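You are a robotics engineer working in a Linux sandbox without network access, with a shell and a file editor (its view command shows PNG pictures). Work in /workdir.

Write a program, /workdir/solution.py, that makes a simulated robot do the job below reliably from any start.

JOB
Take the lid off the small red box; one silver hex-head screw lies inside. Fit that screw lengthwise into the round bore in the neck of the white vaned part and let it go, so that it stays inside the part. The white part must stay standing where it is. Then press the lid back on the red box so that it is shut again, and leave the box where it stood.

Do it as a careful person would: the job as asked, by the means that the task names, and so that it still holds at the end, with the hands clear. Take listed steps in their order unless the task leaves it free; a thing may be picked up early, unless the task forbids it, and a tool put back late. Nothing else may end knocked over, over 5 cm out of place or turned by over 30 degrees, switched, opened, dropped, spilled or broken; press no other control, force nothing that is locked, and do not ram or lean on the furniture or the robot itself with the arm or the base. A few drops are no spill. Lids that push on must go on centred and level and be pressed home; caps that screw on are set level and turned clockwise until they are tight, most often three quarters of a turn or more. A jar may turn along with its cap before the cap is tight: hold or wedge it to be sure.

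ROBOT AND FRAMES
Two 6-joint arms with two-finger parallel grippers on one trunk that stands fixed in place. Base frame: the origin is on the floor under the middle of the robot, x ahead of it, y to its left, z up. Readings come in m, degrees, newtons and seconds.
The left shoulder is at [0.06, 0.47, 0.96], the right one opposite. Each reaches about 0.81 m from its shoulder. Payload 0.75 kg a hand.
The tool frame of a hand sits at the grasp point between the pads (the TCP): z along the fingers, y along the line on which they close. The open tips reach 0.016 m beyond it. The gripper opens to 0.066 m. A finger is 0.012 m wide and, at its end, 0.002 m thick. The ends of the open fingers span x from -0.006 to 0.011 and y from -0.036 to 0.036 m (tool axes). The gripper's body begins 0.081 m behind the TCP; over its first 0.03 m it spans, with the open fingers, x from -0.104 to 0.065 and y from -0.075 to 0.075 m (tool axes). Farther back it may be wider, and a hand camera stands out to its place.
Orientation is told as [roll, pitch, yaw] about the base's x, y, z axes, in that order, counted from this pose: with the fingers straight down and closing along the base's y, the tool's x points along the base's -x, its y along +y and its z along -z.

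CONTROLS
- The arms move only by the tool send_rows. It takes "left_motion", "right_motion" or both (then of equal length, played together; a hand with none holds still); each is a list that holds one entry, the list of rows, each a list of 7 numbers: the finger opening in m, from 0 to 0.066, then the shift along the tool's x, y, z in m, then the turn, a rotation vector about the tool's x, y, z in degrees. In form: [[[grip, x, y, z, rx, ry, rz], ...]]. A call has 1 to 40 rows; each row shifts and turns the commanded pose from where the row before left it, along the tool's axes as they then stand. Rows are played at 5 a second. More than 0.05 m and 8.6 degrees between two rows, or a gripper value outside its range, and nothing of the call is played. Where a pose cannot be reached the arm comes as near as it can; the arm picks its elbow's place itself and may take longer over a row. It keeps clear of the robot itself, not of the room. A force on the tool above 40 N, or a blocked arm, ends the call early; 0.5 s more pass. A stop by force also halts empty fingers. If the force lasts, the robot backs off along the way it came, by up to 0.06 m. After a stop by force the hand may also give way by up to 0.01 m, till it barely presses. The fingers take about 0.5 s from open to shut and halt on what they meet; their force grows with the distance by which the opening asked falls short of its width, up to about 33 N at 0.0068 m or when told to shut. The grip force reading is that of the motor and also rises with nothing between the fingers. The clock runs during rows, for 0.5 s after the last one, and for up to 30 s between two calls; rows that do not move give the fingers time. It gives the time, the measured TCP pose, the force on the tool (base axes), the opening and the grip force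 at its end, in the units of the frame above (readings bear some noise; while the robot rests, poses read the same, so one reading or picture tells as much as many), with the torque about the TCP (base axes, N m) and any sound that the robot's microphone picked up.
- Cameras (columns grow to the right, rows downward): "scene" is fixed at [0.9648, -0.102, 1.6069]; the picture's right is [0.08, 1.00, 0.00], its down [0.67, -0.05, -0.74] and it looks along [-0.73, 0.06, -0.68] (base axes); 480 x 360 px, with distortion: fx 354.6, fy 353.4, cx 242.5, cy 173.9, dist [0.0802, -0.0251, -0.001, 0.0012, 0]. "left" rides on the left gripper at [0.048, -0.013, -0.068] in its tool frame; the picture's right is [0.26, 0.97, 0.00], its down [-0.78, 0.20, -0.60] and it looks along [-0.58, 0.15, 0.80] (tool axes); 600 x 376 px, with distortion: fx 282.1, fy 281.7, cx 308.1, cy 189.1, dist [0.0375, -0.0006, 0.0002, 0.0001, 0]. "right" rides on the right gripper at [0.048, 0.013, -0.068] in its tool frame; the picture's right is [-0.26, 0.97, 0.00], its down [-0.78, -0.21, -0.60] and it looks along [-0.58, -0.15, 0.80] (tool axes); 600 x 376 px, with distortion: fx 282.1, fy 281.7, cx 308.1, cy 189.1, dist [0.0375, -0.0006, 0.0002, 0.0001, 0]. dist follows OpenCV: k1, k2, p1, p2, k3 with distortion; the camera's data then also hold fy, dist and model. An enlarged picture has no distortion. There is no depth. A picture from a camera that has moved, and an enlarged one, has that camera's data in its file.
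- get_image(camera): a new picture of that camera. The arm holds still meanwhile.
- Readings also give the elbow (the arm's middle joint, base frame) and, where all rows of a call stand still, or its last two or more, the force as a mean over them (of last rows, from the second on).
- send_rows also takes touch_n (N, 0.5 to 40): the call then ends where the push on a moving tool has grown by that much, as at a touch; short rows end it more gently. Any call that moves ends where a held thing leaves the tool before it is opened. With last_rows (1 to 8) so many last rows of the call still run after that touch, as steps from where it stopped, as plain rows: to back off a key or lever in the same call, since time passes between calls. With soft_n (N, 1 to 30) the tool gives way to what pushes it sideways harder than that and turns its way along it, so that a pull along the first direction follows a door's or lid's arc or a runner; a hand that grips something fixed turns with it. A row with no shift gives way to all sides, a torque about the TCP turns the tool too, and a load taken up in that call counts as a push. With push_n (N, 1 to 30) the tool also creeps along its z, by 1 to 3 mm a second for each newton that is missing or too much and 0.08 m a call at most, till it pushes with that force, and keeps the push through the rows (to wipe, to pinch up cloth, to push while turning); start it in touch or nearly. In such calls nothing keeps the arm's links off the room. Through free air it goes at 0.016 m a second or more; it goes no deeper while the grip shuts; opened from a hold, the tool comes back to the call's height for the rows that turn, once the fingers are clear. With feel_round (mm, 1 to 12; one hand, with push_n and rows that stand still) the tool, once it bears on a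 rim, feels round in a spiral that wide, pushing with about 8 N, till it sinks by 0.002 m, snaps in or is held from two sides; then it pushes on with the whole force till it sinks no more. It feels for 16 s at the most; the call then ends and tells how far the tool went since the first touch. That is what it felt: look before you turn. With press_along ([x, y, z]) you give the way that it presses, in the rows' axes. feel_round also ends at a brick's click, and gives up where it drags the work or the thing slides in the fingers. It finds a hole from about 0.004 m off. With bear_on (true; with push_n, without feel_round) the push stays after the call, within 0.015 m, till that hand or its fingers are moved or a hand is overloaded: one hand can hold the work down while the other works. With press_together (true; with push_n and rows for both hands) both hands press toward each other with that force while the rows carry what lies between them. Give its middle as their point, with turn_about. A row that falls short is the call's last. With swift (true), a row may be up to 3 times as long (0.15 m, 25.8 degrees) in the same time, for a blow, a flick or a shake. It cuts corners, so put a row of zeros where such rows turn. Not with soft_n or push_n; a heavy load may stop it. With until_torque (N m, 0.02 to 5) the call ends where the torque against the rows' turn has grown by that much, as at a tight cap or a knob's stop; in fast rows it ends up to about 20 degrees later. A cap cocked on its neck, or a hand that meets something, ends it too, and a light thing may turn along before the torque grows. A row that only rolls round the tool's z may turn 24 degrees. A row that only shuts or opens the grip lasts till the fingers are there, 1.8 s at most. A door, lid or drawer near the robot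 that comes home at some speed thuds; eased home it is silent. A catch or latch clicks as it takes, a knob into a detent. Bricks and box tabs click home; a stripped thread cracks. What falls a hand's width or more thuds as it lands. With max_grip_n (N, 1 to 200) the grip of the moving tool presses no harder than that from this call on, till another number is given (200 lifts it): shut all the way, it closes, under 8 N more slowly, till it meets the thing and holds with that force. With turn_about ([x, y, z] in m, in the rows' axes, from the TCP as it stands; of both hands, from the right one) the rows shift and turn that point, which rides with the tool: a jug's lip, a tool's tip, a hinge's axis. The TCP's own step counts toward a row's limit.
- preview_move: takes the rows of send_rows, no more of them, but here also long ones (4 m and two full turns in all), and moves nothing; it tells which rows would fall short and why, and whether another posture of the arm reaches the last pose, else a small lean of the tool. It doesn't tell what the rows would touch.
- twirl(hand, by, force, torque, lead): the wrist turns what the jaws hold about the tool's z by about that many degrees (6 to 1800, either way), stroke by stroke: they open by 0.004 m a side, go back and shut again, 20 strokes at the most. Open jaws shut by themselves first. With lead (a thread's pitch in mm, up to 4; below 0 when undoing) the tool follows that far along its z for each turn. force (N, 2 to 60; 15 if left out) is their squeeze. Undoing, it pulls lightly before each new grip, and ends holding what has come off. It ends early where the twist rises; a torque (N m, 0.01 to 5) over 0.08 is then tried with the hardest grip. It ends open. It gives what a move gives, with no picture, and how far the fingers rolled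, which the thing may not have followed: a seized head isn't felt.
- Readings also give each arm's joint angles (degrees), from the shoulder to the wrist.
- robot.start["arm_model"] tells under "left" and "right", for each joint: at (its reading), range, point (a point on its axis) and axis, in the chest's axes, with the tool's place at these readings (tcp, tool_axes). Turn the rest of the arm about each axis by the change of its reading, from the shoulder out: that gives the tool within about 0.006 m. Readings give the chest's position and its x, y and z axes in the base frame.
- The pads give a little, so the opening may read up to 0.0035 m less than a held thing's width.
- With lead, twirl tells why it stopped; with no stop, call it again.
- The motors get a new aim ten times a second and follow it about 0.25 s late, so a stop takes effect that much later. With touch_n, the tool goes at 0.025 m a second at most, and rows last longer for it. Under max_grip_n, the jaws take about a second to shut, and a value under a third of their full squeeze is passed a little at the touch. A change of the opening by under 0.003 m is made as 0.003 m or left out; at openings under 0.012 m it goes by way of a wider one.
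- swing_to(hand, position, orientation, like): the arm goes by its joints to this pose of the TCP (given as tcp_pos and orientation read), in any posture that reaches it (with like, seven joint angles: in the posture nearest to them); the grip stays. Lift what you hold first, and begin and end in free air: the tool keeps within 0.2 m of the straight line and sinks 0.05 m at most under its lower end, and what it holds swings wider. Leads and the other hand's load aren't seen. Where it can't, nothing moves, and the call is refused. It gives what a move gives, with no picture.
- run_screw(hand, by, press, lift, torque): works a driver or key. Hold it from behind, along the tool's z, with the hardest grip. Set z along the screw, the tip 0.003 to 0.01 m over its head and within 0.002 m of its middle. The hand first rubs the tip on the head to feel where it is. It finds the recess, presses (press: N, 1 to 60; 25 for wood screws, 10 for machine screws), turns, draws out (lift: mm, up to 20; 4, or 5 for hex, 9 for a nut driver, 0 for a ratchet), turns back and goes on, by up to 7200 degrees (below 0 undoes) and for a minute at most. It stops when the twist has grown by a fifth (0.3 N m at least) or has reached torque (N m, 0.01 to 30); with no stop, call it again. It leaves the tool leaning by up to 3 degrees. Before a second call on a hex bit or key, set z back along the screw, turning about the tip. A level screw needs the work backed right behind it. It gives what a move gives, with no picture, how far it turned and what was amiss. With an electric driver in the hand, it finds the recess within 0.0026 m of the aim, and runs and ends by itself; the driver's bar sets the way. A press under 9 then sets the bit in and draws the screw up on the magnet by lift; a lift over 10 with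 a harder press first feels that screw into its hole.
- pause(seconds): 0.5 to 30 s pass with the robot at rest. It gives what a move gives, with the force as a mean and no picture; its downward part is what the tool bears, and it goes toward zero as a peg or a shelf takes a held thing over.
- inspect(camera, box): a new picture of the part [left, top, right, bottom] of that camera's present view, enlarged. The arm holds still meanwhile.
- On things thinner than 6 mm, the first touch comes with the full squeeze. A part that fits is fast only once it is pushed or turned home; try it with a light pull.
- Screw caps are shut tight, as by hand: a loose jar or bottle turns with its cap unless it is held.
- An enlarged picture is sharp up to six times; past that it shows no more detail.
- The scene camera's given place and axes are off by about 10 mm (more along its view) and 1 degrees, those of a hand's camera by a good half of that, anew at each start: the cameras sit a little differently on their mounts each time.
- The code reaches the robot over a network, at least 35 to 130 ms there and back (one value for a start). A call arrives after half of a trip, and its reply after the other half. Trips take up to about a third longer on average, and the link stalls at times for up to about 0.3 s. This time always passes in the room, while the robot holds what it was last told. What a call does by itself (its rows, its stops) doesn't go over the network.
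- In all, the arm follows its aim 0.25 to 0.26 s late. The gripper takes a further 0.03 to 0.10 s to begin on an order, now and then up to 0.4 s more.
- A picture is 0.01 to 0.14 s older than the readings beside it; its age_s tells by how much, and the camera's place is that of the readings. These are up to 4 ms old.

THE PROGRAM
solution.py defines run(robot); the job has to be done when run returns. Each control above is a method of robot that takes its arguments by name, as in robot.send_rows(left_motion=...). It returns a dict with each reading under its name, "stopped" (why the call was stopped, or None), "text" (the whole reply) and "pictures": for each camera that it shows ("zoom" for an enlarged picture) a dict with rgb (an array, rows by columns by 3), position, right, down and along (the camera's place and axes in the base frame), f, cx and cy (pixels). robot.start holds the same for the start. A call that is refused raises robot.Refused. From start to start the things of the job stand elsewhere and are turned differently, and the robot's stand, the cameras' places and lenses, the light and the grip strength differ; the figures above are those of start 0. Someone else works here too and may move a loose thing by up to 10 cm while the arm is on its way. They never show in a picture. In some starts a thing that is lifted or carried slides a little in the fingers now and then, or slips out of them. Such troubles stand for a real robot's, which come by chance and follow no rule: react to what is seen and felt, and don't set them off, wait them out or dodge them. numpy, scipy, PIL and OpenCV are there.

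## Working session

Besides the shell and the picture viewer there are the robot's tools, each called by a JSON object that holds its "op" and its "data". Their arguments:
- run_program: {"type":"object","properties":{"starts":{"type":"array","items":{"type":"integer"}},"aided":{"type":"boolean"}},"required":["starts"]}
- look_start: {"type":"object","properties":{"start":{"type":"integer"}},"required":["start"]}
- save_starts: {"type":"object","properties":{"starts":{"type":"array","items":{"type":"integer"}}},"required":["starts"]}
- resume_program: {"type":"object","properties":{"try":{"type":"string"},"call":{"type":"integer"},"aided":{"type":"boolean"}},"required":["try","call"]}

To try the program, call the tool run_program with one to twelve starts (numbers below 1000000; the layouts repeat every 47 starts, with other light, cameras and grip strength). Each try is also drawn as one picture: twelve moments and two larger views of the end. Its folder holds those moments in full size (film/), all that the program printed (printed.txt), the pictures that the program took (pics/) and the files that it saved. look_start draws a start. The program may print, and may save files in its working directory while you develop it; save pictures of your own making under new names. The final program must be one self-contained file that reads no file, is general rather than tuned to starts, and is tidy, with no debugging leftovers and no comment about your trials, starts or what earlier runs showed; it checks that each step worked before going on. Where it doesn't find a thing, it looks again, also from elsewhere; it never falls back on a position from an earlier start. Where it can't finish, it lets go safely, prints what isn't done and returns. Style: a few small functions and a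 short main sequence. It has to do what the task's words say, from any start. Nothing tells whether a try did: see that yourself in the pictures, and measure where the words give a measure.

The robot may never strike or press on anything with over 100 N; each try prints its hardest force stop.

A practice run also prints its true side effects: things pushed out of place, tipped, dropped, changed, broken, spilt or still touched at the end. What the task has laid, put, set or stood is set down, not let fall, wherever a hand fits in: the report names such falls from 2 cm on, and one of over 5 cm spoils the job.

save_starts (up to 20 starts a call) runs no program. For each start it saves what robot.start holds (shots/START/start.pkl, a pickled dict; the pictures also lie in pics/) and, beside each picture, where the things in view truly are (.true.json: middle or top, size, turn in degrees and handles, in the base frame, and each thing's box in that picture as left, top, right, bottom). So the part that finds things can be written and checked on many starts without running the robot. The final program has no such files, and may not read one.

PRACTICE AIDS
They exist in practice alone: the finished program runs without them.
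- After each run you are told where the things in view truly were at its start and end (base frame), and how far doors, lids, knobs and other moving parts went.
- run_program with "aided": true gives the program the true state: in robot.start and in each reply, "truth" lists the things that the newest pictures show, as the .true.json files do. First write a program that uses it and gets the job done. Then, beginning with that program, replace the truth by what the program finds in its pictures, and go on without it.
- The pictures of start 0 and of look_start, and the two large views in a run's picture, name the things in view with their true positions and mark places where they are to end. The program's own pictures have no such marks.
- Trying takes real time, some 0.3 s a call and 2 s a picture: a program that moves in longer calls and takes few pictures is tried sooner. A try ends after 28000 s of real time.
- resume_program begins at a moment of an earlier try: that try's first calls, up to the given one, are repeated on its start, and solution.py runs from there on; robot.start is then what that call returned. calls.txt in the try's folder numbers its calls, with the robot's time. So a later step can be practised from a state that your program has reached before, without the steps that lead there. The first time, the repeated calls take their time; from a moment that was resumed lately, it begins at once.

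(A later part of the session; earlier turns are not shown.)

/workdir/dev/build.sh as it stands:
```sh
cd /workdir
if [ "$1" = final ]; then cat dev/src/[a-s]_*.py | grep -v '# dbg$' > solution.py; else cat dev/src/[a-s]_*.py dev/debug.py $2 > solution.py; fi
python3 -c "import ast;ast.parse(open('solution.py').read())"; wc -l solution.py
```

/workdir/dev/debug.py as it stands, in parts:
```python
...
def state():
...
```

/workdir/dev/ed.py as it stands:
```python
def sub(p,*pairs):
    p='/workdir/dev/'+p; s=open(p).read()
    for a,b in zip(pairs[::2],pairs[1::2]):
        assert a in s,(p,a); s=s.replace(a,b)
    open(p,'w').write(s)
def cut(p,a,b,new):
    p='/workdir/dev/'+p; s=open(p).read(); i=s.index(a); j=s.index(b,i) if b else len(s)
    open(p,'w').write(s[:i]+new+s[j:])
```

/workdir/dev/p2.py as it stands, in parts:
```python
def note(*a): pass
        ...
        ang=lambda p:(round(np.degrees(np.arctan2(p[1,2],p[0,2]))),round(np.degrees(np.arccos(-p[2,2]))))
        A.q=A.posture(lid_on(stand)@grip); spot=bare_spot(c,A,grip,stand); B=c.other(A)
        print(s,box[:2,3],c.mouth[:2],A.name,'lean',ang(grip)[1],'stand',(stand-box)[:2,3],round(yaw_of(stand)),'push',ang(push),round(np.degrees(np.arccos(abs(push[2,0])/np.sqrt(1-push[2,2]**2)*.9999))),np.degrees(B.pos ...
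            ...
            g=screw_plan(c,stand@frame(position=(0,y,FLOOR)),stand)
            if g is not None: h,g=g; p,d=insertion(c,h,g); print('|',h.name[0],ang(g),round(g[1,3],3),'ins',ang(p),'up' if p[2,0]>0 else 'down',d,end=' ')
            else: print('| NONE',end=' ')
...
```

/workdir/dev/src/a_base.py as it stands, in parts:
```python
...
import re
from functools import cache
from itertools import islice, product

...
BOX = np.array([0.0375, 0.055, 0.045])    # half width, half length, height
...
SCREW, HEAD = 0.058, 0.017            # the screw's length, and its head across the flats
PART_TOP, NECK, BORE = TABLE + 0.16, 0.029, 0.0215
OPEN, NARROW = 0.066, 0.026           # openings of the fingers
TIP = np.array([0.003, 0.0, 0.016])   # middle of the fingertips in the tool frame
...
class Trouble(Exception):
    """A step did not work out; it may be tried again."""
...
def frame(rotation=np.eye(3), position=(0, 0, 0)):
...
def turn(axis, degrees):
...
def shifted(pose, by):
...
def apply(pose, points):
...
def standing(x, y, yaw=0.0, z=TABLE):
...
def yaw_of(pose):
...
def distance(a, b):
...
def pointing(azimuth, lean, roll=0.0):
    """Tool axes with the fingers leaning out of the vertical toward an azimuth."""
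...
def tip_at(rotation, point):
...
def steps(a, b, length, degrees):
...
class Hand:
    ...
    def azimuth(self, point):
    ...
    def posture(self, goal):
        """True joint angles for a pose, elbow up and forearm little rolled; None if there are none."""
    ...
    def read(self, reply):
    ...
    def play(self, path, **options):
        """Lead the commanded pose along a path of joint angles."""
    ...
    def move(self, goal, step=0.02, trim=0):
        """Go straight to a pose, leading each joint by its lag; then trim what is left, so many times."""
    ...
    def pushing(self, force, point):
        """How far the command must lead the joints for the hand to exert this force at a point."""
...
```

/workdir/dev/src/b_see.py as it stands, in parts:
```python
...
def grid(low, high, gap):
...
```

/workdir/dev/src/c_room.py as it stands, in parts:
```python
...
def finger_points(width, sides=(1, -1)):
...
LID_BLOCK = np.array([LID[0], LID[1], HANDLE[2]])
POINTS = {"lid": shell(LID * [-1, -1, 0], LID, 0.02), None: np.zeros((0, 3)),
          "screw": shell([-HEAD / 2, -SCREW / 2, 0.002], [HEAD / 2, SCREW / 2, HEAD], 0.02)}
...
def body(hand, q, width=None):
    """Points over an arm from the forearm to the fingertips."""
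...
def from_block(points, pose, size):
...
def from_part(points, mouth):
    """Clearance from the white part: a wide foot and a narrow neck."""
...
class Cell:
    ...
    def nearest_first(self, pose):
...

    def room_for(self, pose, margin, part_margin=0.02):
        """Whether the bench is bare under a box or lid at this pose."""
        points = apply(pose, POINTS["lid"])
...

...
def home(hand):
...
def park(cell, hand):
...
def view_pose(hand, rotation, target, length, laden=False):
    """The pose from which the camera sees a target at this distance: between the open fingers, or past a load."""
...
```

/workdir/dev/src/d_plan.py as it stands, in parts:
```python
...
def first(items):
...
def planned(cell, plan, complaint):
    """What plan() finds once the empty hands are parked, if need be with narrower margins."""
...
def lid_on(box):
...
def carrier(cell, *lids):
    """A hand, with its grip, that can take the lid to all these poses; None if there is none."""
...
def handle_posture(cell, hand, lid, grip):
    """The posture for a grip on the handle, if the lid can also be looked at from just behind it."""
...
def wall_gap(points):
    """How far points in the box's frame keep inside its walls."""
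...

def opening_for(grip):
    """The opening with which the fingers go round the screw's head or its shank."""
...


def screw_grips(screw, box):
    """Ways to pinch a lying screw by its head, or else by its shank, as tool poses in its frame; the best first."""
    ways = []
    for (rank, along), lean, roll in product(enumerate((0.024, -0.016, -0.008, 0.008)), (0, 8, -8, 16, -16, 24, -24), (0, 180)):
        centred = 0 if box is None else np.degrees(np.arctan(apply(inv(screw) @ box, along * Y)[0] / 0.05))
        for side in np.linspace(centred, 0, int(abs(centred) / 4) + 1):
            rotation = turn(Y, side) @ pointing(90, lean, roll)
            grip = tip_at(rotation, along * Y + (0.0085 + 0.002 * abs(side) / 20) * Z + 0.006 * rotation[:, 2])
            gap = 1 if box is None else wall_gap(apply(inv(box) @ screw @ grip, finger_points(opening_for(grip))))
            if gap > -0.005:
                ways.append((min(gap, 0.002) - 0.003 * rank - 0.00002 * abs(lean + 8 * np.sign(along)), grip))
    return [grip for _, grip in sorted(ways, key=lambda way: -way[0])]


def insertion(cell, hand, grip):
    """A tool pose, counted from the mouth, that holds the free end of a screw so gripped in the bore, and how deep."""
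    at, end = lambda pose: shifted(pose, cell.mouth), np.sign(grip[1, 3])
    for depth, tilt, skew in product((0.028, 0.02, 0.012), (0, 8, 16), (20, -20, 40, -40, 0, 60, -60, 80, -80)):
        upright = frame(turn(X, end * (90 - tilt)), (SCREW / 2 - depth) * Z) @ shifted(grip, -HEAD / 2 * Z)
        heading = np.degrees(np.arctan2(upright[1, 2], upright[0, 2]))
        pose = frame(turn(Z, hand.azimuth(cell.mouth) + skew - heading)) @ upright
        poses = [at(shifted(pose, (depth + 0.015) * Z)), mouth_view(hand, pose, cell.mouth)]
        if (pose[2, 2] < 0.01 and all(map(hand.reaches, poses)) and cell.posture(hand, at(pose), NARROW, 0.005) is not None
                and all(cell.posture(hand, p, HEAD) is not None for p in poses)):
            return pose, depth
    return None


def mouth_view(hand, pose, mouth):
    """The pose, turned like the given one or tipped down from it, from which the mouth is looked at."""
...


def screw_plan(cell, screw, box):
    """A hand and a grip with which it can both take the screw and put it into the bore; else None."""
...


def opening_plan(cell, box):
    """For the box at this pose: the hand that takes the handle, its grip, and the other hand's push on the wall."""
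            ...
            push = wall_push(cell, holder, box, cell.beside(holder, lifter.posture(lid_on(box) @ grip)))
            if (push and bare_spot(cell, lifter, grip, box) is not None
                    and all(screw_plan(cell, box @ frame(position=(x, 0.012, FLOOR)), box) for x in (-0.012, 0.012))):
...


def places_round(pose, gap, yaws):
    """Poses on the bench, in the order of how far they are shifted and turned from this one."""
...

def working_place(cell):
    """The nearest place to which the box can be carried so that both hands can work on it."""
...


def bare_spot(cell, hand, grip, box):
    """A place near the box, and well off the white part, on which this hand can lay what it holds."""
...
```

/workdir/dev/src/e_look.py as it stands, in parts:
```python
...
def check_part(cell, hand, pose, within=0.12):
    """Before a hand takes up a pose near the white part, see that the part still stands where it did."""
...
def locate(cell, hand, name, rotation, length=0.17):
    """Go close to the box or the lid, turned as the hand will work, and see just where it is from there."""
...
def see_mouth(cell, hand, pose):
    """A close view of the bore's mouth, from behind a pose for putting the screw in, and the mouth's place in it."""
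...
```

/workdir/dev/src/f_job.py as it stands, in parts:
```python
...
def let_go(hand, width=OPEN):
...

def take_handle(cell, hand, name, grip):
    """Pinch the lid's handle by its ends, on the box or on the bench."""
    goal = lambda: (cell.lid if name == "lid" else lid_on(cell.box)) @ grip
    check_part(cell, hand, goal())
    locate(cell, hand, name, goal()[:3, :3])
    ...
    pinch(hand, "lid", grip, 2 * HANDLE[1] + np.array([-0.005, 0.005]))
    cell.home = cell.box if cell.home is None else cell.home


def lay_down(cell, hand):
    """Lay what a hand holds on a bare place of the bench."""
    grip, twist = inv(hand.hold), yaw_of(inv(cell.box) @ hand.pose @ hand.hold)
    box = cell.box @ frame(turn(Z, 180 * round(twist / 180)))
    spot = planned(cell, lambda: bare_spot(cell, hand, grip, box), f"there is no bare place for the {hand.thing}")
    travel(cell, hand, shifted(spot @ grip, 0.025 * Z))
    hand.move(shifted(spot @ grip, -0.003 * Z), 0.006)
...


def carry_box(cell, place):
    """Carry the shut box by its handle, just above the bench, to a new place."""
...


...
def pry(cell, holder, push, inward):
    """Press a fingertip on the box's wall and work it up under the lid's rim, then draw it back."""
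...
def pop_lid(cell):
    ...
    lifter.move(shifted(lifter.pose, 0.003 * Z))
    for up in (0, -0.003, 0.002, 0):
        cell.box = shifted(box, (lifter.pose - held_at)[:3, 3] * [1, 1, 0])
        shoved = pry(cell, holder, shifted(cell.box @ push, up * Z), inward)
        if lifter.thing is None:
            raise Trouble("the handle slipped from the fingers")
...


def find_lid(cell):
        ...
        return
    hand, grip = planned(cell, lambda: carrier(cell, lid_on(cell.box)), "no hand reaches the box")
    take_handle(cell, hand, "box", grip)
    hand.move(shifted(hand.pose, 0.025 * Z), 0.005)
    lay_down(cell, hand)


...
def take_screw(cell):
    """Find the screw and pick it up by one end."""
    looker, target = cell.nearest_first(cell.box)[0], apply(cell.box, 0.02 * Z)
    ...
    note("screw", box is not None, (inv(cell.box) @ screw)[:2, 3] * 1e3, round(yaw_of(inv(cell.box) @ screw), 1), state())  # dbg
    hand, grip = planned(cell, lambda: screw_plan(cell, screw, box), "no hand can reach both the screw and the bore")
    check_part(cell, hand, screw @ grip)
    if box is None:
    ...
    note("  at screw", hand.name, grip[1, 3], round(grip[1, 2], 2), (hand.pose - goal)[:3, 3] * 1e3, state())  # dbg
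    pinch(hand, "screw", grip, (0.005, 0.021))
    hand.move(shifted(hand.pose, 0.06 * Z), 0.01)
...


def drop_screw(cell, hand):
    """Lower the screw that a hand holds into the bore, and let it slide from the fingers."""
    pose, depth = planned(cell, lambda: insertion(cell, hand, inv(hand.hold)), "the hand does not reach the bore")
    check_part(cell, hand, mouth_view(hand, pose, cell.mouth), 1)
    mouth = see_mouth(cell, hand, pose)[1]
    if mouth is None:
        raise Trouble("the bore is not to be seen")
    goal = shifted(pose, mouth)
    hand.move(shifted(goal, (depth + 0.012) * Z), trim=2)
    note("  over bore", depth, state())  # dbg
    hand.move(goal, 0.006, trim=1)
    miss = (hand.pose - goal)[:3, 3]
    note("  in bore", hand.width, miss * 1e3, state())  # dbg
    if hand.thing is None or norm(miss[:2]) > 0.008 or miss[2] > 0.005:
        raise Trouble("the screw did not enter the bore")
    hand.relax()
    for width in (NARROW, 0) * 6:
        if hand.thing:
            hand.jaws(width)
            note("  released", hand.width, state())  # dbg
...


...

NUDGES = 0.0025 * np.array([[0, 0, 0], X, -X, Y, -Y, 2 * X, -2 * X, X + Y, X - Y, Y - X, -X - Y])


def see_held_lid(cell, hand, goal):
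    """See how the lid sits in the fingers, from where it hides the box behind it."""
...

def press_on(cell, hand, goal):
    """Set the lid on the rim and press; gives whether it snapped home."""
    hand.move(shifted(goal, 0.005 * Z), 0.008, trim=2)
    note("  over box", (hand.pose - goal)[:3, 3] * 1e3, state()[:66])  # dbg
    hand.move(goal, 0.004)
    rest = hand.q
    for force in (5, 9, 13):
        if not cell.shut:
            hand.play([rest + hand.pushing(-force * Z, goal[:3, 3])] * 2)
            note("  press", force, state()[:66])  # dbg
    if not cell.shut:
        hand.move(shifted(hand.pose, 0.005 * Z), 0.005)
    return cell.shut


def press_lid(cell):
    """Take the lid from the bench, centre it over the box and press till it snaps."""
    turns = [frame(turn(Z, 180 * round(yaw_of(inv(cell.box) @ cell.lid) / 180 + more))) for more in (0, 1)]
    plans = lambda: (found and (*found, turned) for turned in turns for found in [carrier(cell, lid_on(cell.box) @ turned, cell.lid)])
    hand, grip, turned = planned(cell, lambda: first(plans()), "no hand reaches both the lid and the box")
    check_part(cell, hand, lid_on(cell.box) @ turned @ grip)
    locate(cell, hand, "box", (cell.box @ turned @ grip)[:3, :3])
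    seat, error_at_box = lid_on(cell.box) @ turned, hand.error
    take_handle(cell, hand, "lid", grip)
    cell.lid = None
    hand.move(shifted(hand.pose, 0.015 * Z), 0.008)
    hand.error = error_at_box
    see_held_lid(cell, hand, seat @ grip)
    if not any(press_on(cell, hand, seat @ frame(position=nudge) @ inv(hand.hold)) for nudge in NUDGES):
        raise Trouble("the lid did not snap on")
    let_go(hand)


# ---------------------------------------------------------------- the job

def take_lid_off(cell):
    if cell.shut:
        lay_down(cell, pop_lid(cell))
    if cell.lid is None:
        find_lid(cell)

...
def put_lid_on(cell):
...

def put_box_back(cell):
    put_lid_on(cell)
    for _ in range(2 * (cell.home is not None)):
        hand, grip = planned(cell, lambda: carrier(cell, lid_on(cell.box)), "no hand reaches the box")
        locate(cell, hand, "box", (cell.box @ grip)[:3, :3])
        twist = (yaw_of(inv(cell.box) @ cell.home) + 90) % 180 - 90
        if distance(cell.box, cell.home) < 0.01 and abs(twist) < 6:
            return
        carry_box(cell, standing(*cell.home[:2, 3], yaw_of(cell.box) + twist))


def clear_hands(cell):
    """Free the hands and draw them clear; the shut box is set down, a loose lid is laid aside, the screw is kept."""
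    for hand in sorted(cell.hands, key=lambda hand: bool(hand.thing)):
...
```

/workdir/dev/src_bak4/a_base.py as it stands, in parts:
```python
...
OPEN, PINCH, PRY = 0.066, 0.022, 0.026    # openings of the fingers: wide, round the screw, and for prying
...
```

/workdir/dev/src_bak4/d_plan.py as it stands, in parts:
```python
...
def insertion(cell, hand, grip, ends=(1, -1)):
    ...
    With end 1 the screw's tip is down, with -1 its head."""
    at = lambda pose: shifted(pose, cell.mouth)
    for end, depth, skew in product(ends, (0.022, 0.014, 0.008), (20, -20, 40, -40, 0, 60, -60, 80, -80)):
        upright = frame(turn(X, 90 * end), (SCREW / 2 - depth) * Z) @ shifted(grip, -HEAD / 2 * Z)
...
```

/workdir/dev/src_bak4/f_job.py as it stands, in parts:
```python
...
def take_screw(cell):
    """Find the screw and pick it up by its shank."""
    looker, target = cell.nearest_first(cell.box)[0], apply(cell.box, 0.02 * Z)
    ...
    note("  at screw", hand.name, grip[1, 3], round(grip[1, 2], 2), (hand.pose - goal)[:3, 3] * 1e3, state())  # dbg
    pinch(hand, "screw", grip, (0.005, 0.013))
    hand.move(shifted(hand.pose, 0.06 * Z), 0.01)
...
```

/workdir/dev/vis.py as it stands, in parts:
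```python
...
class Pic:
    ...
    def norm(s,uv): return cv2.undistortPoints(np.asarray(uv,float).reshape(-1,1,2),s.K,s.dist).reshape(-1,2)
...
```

```bash
cd /workdir && cat > /tmp/e.py <<'E'
exec(open('/workdir/dev/ed.py').read())
cut('src/d_plan.py','def opening_for(','def mouth_view','''def screw_grips(screw, box):
    """Ways to pinch a lying screw by its shank, as tool poses in its frame; those that leave the head free first."""
    ways = []
    for along, lean, roll in product((-0.015, -0.008, 0.008), (0, 8, -8, 16, -16, 24, -24), (0, 180)):
        centred = 0 if box is None else np.degrees(np.arctan(apply(inv(screw) @ box, along * Y)[0] / 0.05))
        for side in np.linspace(centred, 0, int(abs(centred) / 4) + 1):
            rotation = turn(Y, side) @ pointing(90, lean, roll)
            grip = tip_at(rotation, along * Y + (0.0085 + 0.002 * abs(side) / 20) * Z + 0.0075 * rotation[:, 2])
            gap = 1 if box is None else wall_gap(apply(inv(box) @ screw @ grip, finger_points(PINCH)))
            if gap > -0.005:
                ways.append((min(gap, 0.002) - 0.3 * along - 0.00002 * abs(lean - 8), grip))
    return [grip for _, grip in sorted(ways, key=lambda way: -way[0])]


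def insertion(cell, hand, grip):
    """A tool pose, counted from the mouth, that holds the free end of a screw so gripped in the bore; else None."""
    at, end = lambda pose: shifted(pose, cell.mouth), np.sign(grip[1, 3])
    for depth, tilt, skew in product((0.028, 0.02, 0.012), (0, 8, 16), (20, -20, 40, -40, 0, 60, -60, 80, -80)):
        upright = frame(turn(X, end * (90 - tilt)), (SCREW / 2 - depth) * Z) @ shifted(grip, -HEAD / 2 * Z)
        heading = np.degrees(np.arctan2(upright[1, 2], upright[0, 2]))
        pose = frame(turn(Z, hand.azimuth(cell.mouth) + skew - heading)) @ upright
        poses = [at(shifted(pose, (depth + 0.015) * Z)), mouth_view(hand, pose, cell.mouth)]
        if (pose[2, 2] < 0.01 and all(map(hand.reaches, poses)) and cell.posture(hand, at(pose), NARROW, 0.005) is not None
                and all(cell.posture(hand, p, PINCH) is not None for p in poses)):
            return pose
    return None


''')
cut('src/d_plan.py','def screw_plan(','def opening_plan','''def screw_plan(cell, screw, box, onward=True):
    """A hand and a grip with which it can take the screw and, if so asked, put it into the bore; else None."""
    for grip, hand in product(screw_grips(screw, box), cell.nearest_first(screw)):
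        pose = screw @ grip
        target = screw[:3, 3] if box is None else apply(box, 0.035 * Z)
        poses = [shifted(pose, -0.06 * pose[:3, 2]), view_pose(hand, pose[:3, :3], target, 0.17)]
        if (all(map(hand.reaches, poses)) and cell.posture(hand, pose, PINCH, 0.012, tips=False) is not None
                and all(cell.posture(hand, p, OPEN) is not None for p in poses)
                and (not onward or insertion(cell, hand, grip) is not None)):
            return hand, grip
    return None


def shutting_plan(cell, lid):
    """A hand and a grip that bring the lid from this pose onto the box, and its half turn there; else None."""
    for half_turns in round(yaw_of(inv(cell.box) @ lid) / 180) + np.arange(2):
        turned = frame(turn(Z, 180 * half_turns))
        found = carrier(cell, lid_on(cell.box) @ turned, lid)
        if found:
            return *found, turned
    return None


''')
sub('src/d_plan.py','bare_spot(cell, lifter, grip, box) is not None','first(bare_spots(cell, lifter, grip, box)) is not None')
cut('src/d_plan.py','def working_place(',None,'''def can_carry(cell, place):
    """Whether one hand can carry the box straight to a place, over bare bench."""
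    return (all(cell.room_for(pose, 0.004, 0.008) for pose in steps(cell.box, place, 0.03, 30)[::-1])
            and carrier(cell, lid_on(place), lid_on(cell.box)))


def working_place(cell):
    """The nearest place to which the box can be carried so that both hands can work on it."""
    places = places_round(cell.box, 0.03, (0, 20, -20, 40, -40, 60, -60, 80, -80))
    return first(place for place in places if can_carry(cell, place) and opening_plan(cell, place))


def bare_spots(cell, hand, grip, box):
    """Places near the box, and well off the white part, on which this hand can lay what it holds; the best first."""
    for margin in (0.11, 0.06, 0.015):
        for spot in places_round(box, 0.02, (0, 30, -30, 60, -60, 90, -90)):
            points = apply(spot, POINTS["lid"])
            if (cell.room_for(spot, 0.008, margin) and from_block(points, box, BOX) > 0.03
                    and (cell.lid is None or from_block(points, cell.lid, LID_BLOCK) > 0.01)
                    and from_block(apply(spot @ grip, finger_points(OPEN)), box, BOX) > 0.022):
                q = handle_posture(cell, hand, spot, grip)
                if q is not None and from_part(body(hand, q), cell.mouth) > margin:
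                    yield spot


def resting_place(cell, hand):
    """Where to lay what a hand holds: if it can be, a place from which some hand can go on with it."""
    box = cell.box @ frame(turn(Z, 180 * round(yaw_of(inv(cell.box) @ hand.pose @ hand.hold) / 180)))
    spots = lambda: bare_spots(cell, hand, inv(hand.hold), box)
    handy = lambda spot: shutting_plan(cell, spot) if hand.thing == "lid" else screw_plan(cell, spot, None)
    return first(chain(filter(handy, islice(spots(), 600)), spots()))
''')
sub('src/a_base.py','OPEN, NARROW = 0.066, 0.026           # openings of the fingers','OPEN, NARROW, PINCH = 0.066, 0.026, 0.02    # openings of the fingers','import islice','import chain, islice')
sub('src/c_room.py','margin, part_margin=0.02)','margin, part_margin)')
sub('src/f_job.py','''    grip, twist = inv(hand.hold), yaw_of(inv(cell.box) @ hand.pose @ hand.hold)
    box = cell.box @ frame(turn(Z, 180 * round(twist / 180)))
    spot = planned(cell, lambda: bare_spot(cell, hand, grip, box), f"there is no bare place for the {hand.thing}")
''','''    grip, spot = inv(hand.hold), planned(cell, lambda: resting_place(cell, hand), f"there is no bare place for the {hand.thing}")
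''',
'''    for up in (0, -0.003, 0.002, 0):
        cell.box = shifted(box, (lifter.pose - held_at)[:3, 3] * [1, 1, 0])
        shoved = pry(cell, holder, shifted(cell.box @ push, up * Z), inward)
''','''    for lower in (0.003, 0, 0.007):
        moved = (lifter.pose - held_at)[:3, 3]
        cell.box = shifted(box, moved * [1, 1, 0])
        shoved = pry(cell, holder, shifted(box @ push, moved - lower * Z), inward)
''',
'''    hand, grip = planned(cell, lambda: screw_plan(cell, screw, box), "no hand can reach both the screw and the bore")
''','''    hand, grip = planned(cell, lambda: screw_plan(cell, screw, box) or screw_plan(cell, screw, box, False), "no hand reaches the screw")
''','opening_for(grip)','PINCH','(0.005, 0.021)','(0.005, 0.013)','pick it up by one end','pick it up by its shank')
cut('src/f_job.py','def drop_screw(','    miss = (hand.pose - goal)','''def drop_screw(cell, hand):
    """Lower the screw that a hand holds into the bore, and let it go."""
    try:
        pose = planned(cell, lambda: insertion(cell, hand, inv(hand.hold)), "this hand does not reach the bore")
    except Trouble:
        park(cell, hand)
        lay_down(cell, hand)
        raise
    check_part(cell, hand, mouth_view(hand, pose, cell.mouth), 1)
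    mouth = see_mouth(cell, hand, pose)[1]
    if mouth is None:
        raise Trouble("the bore is not to be seen")
    goal = shifted(pose, mouth)
    above_rim = lambda pose, gap: shifted(pose, max(mouth[2] + gap - apply(pose, hand.load)[:, 2].min(), 0) * Z)
    hand.move(above_rim(hand.pose, 0.02))
    hand.move(above_rim(goal, 0.012), trim=2)
    note("  over bore", state())  # dbg
    hand.move(goal, 0.006, trim=1)
''')
cut('src/f_job.py','NUDGES = ','def see_held_lid','')
cut('src/f_job.py','def press_on(','# ---------------------------------------------------------------- the job','''def press_on(cell, hand, goal):
    """Set the lid on the rim and press; gives how far off the goal it landed, and how far it dragged the box."""
    hand.move(shifted(goal, 0.007 * Z), 0.008, trim=1)
    hand.move(shifted(goal, -0.003 * Z), 0.004)
    rest, landed = hand.q, hand.pose
    note("  landed", (hand.pose - goal)[:3, 3] * 1e3, state()[:66])  # dbg
    for force in (6, 10, 14):
        if not cell.shut:
            hand.play([rest + hand.pushing(-force * Z, goal[:3, 3])] * 2)
    note("  pressed", force, (hand.pose - landed)[:3, 3] * 1e3, state()[:66])  # dbg
    return (landed - goal)[:3, 3] * [1, 1, 0], (hand.pose - landed)[:3, 3] * [1, 1, 0]


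def snap_on(cell, hand, turned):
    """Press the lid on where it likeliest fits, ruling out each place where it does not snap."""
    offsets = grid((-0.006, -0.006), (0.0061, 0.0061), 0.001).reshape(-1, 3)
    chances = np.exp(-(norm(offsets, axis=1) / 0.003) ** 2)
    for _ in range(7):
        offset = offsets[chances.argmax()]
        miss, drag = press_on(cell, hand, shifted(lid_on(cell.box), offset) @ turned @ inv(hand.hold))
        cell.box = shifted(cell.box, drag)
        if cell.shut:
            return
        chances *= 1 - 0.9 * np.exp(-(norm(offsets - offset - miss, axis=1) / 0.0025) ** 4)
        hand.move(shifted(hand.pose, 0.006 * Z), 0.006)
    raise Trouble("the lid did not snap on")


def press_lid(cell):
    """Take the lid from the bench, centre it over the box and press till it snaps."""
    try:
        hand, grip, turned = planned(cell, lambda: shutting_plan(cell, cell.lid), "no hand reaches both the lid and the box")
    except Trouble:
        move_lid(cell, "lid")
        raise
    check_part(cell, hand, lid_on(cell.box) @ turned @ grip)
    locate(cell, hand, "box", (cell.box @ turned @ grip)[:3, :3])
    error_at_box = hand.error
    take_handle(cell, hand, "lid", grip)
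    hand.move(shifted(hand.pose, 0.015 * Z), 0.008)
    hand.error = error_at_box
    see_held_lid(cell, hand, lid_on(cell.box) @ turned @ grip)
    snap_on(cell, hand, turned)
    let_go(hand)


''')
sub('src/f_job.py','''    hand, grip = planned(cell, lambda: carrier(cell, lid_on(cell.box)), "no hand reaches the box")
    take_handle(cell, hand, "box", grip)
    hand.move(shifted(hand.pose, 0.025 * Z), 0.005)
    lay_down(cell, hand)
''','''    move_lid(cell, "box")
''',
'''    cell.home = cell.box if cell.home is None else cell.home
''','''    cell.home, cell.lid = cell.box if cell.home is None else cell.home, None
''',
'''def carry_box(cell, place):''','''def move_lid(cell, name):
    """Take the loose lid off the box or off the bench, and lay it in a handy place."""
    hand, grip = planned(cell, lambda: carrier(cell, lid_pose(cell, name)), "no hand reaches the lid")
    take_handle(cell, hand, name, grip)
    hand.move(shifted(hand.pose, 0.025 * Z), 0.005)
    park(cell, hand)
    lay_down(cell, hand)


def carry_box(cell, place):''',
'''    goal = lambda: (cell.lid if name == "lid" else lid_on(cell.box)) @ grip
''','''    goal = lambda: lid_pose(cell, name) @ grip
''',
'''def take_handle(''','''def lid_pose(cell, name):
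    return cell.lid if name == "lid" else lid_on(cell.box)


def take_handle(''')
cut('src/f_job.py','def put_box_back(','def clear_hands','''def put_box_back(cell):
    put_lid_on(cell)
    for _ in range(3 * (cell.home is not None)):
        hand, grip = planned(cell, lambda: carrier(cell, lid_on(cell.box)), "no hand reaches the box")
        locate(cell, hand, "box", (cell.box @ grip)[:3, :3])
        twist = (yaw_of(inv(cell.box) @ cell.home) + 90) % 180 - 90
        if distance(cell.box, cell.home) < 0.01 and abs(twist) < 6:
            return
        places = lambda: places_round(standing(*cell.home[:2, 3], yaw_of(cell.box) + twist), 0.012, (0, 12, -12))
        carry_box(cell, planned(cell, lambda: first(filter(partial(can_carry, cell), places())), "no hand can carry the box"))


''')
sub('src/a_base.py','import cache','import cache, partial')
sub('p2.py','spot=bare_spot(c,A,grip,stand)','spot=first(bare_spots(c,A,grip,stand))','p,d=insertion(c,h,g)','p=insertion(c,h,g); d=round(p[2,3],3)')
E
python3 /tmp/e.py; export OMP_NUM_THREADS=1 OPENBLAS_NUM_THREADS=1; (timeout 550 python3 dev/p3.py $(seq 0 2 46) > /tmp/p1.txt 2>&1 & timeout 550 python3 dev/p3.py $(seq 1 2 46) > /tmp/p2.txt 2>&1; wait); cat /tmp/p1.txt /tmp/p2.txt
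```

```text
0 l-12 l-19 l-19 l-19 l-13 l-13 l-14 l-18 l-12 l-17! l-16 1
2 l-13 l-13 l-13 l-13 l-13 l-12 l-14 l-19 l-12 l-18! l-16 1
4 l7 l7 l7 l-9 l-16 l-14 l-9 -- -- l9 -- 15
6 r-13 r-13 r-13 r-13 r-11 r-11 r-14 r-14 r-12 r-14! r-12 2
8 r-13 r-13 r-13 r-13 r-13 r-13 r-14 r-14 r-12 r-14 r-12 1
10 r-13 r-13 r-13 r-13 l-13 l-13 r-14 r-14 l-12 r-13 r-12 2
12 r-13 r-13 r-13 r-13 r-13 r-13 r-14 r-12 r-12 r7! r-12 3
14 r-13 r-13 r-13 r-13 l-13 l-13 r-14 r-14 r-12 r-14 r-12 1
16 r-13 r-13 r-13 r-13 r-12 r-12 r-14 r-14 r-12 r-13 r-12 1
18 l-12 l-12 l-19 l-18 l-13 l-12 r-14 l-18 l-18 -- l-17 2
20 r-13 r-13 r-13 r-13 r-13 r-13 r-14 r-14 r-12 r-13 r-12 2
22 r-13 r-13 r-13 r-13 r-13 r-13 r-14 r-14 r-12 r-12 r-12 1
24 l-16 l-17 l-17 l-17 l-13 l-13 l-18 l-16 l-12 -- l-16 2
26 r-13 r-13 r-13 r-13 r-13 r-13 r-14 r-19 r-12 -- r-12 1
28 l-11 l-18 l-18 l-18 l-13 l-13 l-19 l-17 l-12 l7! l-16 2
30 r-13 r-13 r-13 r-13 r-13 r-13 r-14 r-13 r-12 -- r-12 1
32 r-13 r-13 r-13 r-13 r-13 r-13 r-14 r-14 r-12 r-13 r-12 2
34 r-13 r-13 r-13 r-13 r-13 r-13 r-14 r-19 r-12 r-12! r-12 1
36 r-13 r-13 r-13 r-13 r-12 r-12 r-14 r-14 r-12 -- r-12 1
38 l-13 l-13 l-13 l-13 l-13 l-13 l-14 l-19 l-12 l-18 l-16 1
40 r-13 r-13 r-13 r-13 r-11 r-11 r-14 r-14 r-12 r-14 r-12 1
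42 r-13 r-13 r-13 r-13 r-13 r-12 r-14 r-14 r-12 r-19 r-12 3
44 r-13 r-13 r-13 r-13 r-13 r-13 r-14 r-14 r-12 r-12 r-12 2
46 r-13 r-13 r-13 r-13 r-13 r-13 r-14 r-19 r-12 r-12! r-12 2
1 r-13 r-13 r-13 r-13 r-13 r-13 r-14 r-19 r-12 r-18 r-12 1
3 r-13 r-13 r-13 r-13 r-13 r-13 r-14 r-14 r-12 r-12 r-12 2
5 l-13 l-13 l-13 l-13 l-13 l-13 l-14 l-19 l-12 l-18! l-16 1
7 r-13 r-13 r-13 r-13 r-13 r-13 r-13 r-14 r-12 r-12 r-12 2
9 r-13 r-13 r-13 r-13 r-13 r-13 r-14 r-14 r-12 -- r-12 2
11 r-13 r-13 r-13 r-13 r-13 r-13 r-14 r-14 r-12 r-13 r-12 3
13 r-13 r-13 r-13 r-13 r-13 r-13 r-14 r-14 r-12 r-14 r-12 1
15 r-13 r-13 r-13 r-13 r-12 r-12 r-14 r-14 r-13 r-12 r-12 1
17 r-13 r-13 r-13 r-13 r-13 r-13 r-14 r-14 r-12 r-14 r-12 1
19 r-13 r-13 r-13 r-13 r-13 r-13 r-14 r-14 r-12 r-17 r-12 1
21 l-16 l-16 l-16 l-16 l-14 l-14 l-10 l-16 l-10 l9 l-9 11
23 l7 l7 l-9 l-9 l-16 l-14 l-9 -- l6 l9 -- 11
25 r-13 r-13 r-13 r-13 r-13 r-13 r-14 r-14 r-12 r-18 r-12 1
27 r-13 r-13 r-13 r-14 r-10 r-10 r-14 r-16 r-13 -- r-12 2
29 r-13 r-13 r-13 r-13 r-11 l-14 r-14 r-14 r-12 r-14! r-12 1
31 l6 l-10 l-17 l-17 l-13 l-13 l-17 l-10! r-13 -- l-16 7
33 r-13 r-13 r-13 r-13 r-13 r-13 r-14 r-14 r-12 r-12 r-12 4
35 r-13 r-13 r-13 r-13 r-13 r-13 r-14 r-14 r-12 r-18 r-12 1
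37 r-13 r-13 r-13 r-13 r-19 r-12 r-14 r-14 r-12 r-13 r-12 1
39 r-13 r-13 r-13 r-13 r-19 r-19 r-14 r-14 r-12 r-12 r-12 2
41 l-12 l-12 l-12 l-12 l-13 l-13 r-14 r-16 l-18 l7! l-17 2
43 r-13 r-13 r-13 r-13 r-13 r-13 r-14 r-14 r-12 r-12 r-12 6
45 r-13 r-13 r-13 r-13 r-13 r-13 r-14 r-14 r-12 r-13 r-12 1
```

```bash
cd /workdir && cat > /tmp/e.py <<'E'
exec(open('/workdir/dev/ed.py').read())
sub('src/d_plan.py','(-0.015, -0.008, 0.008)','(-0.015, -0.008)','by its shank, as tool poses in its frame; those that leave the head free first','near its tip, as tool poses in its frame; the best first',
'''    at, end = lambda pose: shifted(pose, cell.mouth), np.sign(grip[1, 3])
''','''    at = lambda pose: shifted(pose, cell.mouth)
''','turn(X, end * (90 - tilt))','turn(X, tilt - 90)','holds the free end of a screw so gripped in the bore','holds a screw so gripped head first in the bore')
E
python3 /tmp/e.py; export OMP_NUM_THREADS=1 OPENBLAS_NUM_THREADS=1; (timeout 550 python3 dev/p3.py 4 21 24 28  > /tmp/p1.txt 2>&1 & timeout 550 python3 dev/p3.py 23 31 41 12 > /tmp/p2.txt 2>&1; wait); cat /tmp/p1.txt /tmp/p2.txt; python3 dev/p2.py 4 23 31
```

```text
4 l-16 l-16 l-17 l-17 l-13 l-13 l-17 l-16 l-12 -- l-16 22
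21 l-16 l-16 l-16 l-16 l-14 l-14 l-10 l-16 l-10 -- l-9 8
24 l-16 l-17 l-17 l-17 l-13 l-13 l-18 l-16 l-12 -- l-16 2
28 l-11 l-18 l-18 l-18 l-13 l-13 l-19 l-17 l-12 -- l-16 1
23 l-16 l-16 l-17 l-17 l-13 l-13 l-17 l-16 l-12 -- l-16 18
31 l-16! l-10 l-17 l-17 l-13 l-13 l-17 l-10! r-13 -- l-16 7
41 l-12 l-12 l-12 l-12 l-13 l-13 r-14 r-16 l-18 -- l-17 1
12 r-13 r-13 r-13 r-13 r-13 r-13 r-14 r-12 r-12 -- r-12 3
4 [ 0.43 -0.06] [0.49 0.24] right lean 0 stand [-0.03  0.03] 0 push (-75, 66) 68 [ 42.  36. 110. -51. -40. -40.] spot [-0.   -0.16] 0 | l (-90, 16) -0.016 ins (-8, 90) down 0.026 | l (-90, 8) -0.017 ins (-8, 90) down 0.027 18.3
23 [ 0.45 -0.05] [0.47 0.23] right lean 0 stand [-0.03  0.03] 0 push (-62, 62) 45 [ 44.  33. 112. -33. -30. -25.] spot [-0.   -0.16] 0 | l (-90, 16) -0.016 ins (-11, 90) down 0.026 | l (-90, 8) -0.017 ins (-11, 90) down 0.027 15.1
31 [0.48 0.03] [0.46 0.19] left lean 24 stand [0. 0.] 20 push (75, 70) 90 [ 28.  54.  73.  87.  60. 148.] spot [-0.1  -0.06] 20 | l (-90, 8) -0.01 ins (-15, 82) down 0.021 | l (-90, 8) -0.017 ins (-15, 90) down 0.027 5.5
```

```bash
cd /workdir && bash dev/build.sh
```

```text
1501 solution.py
```

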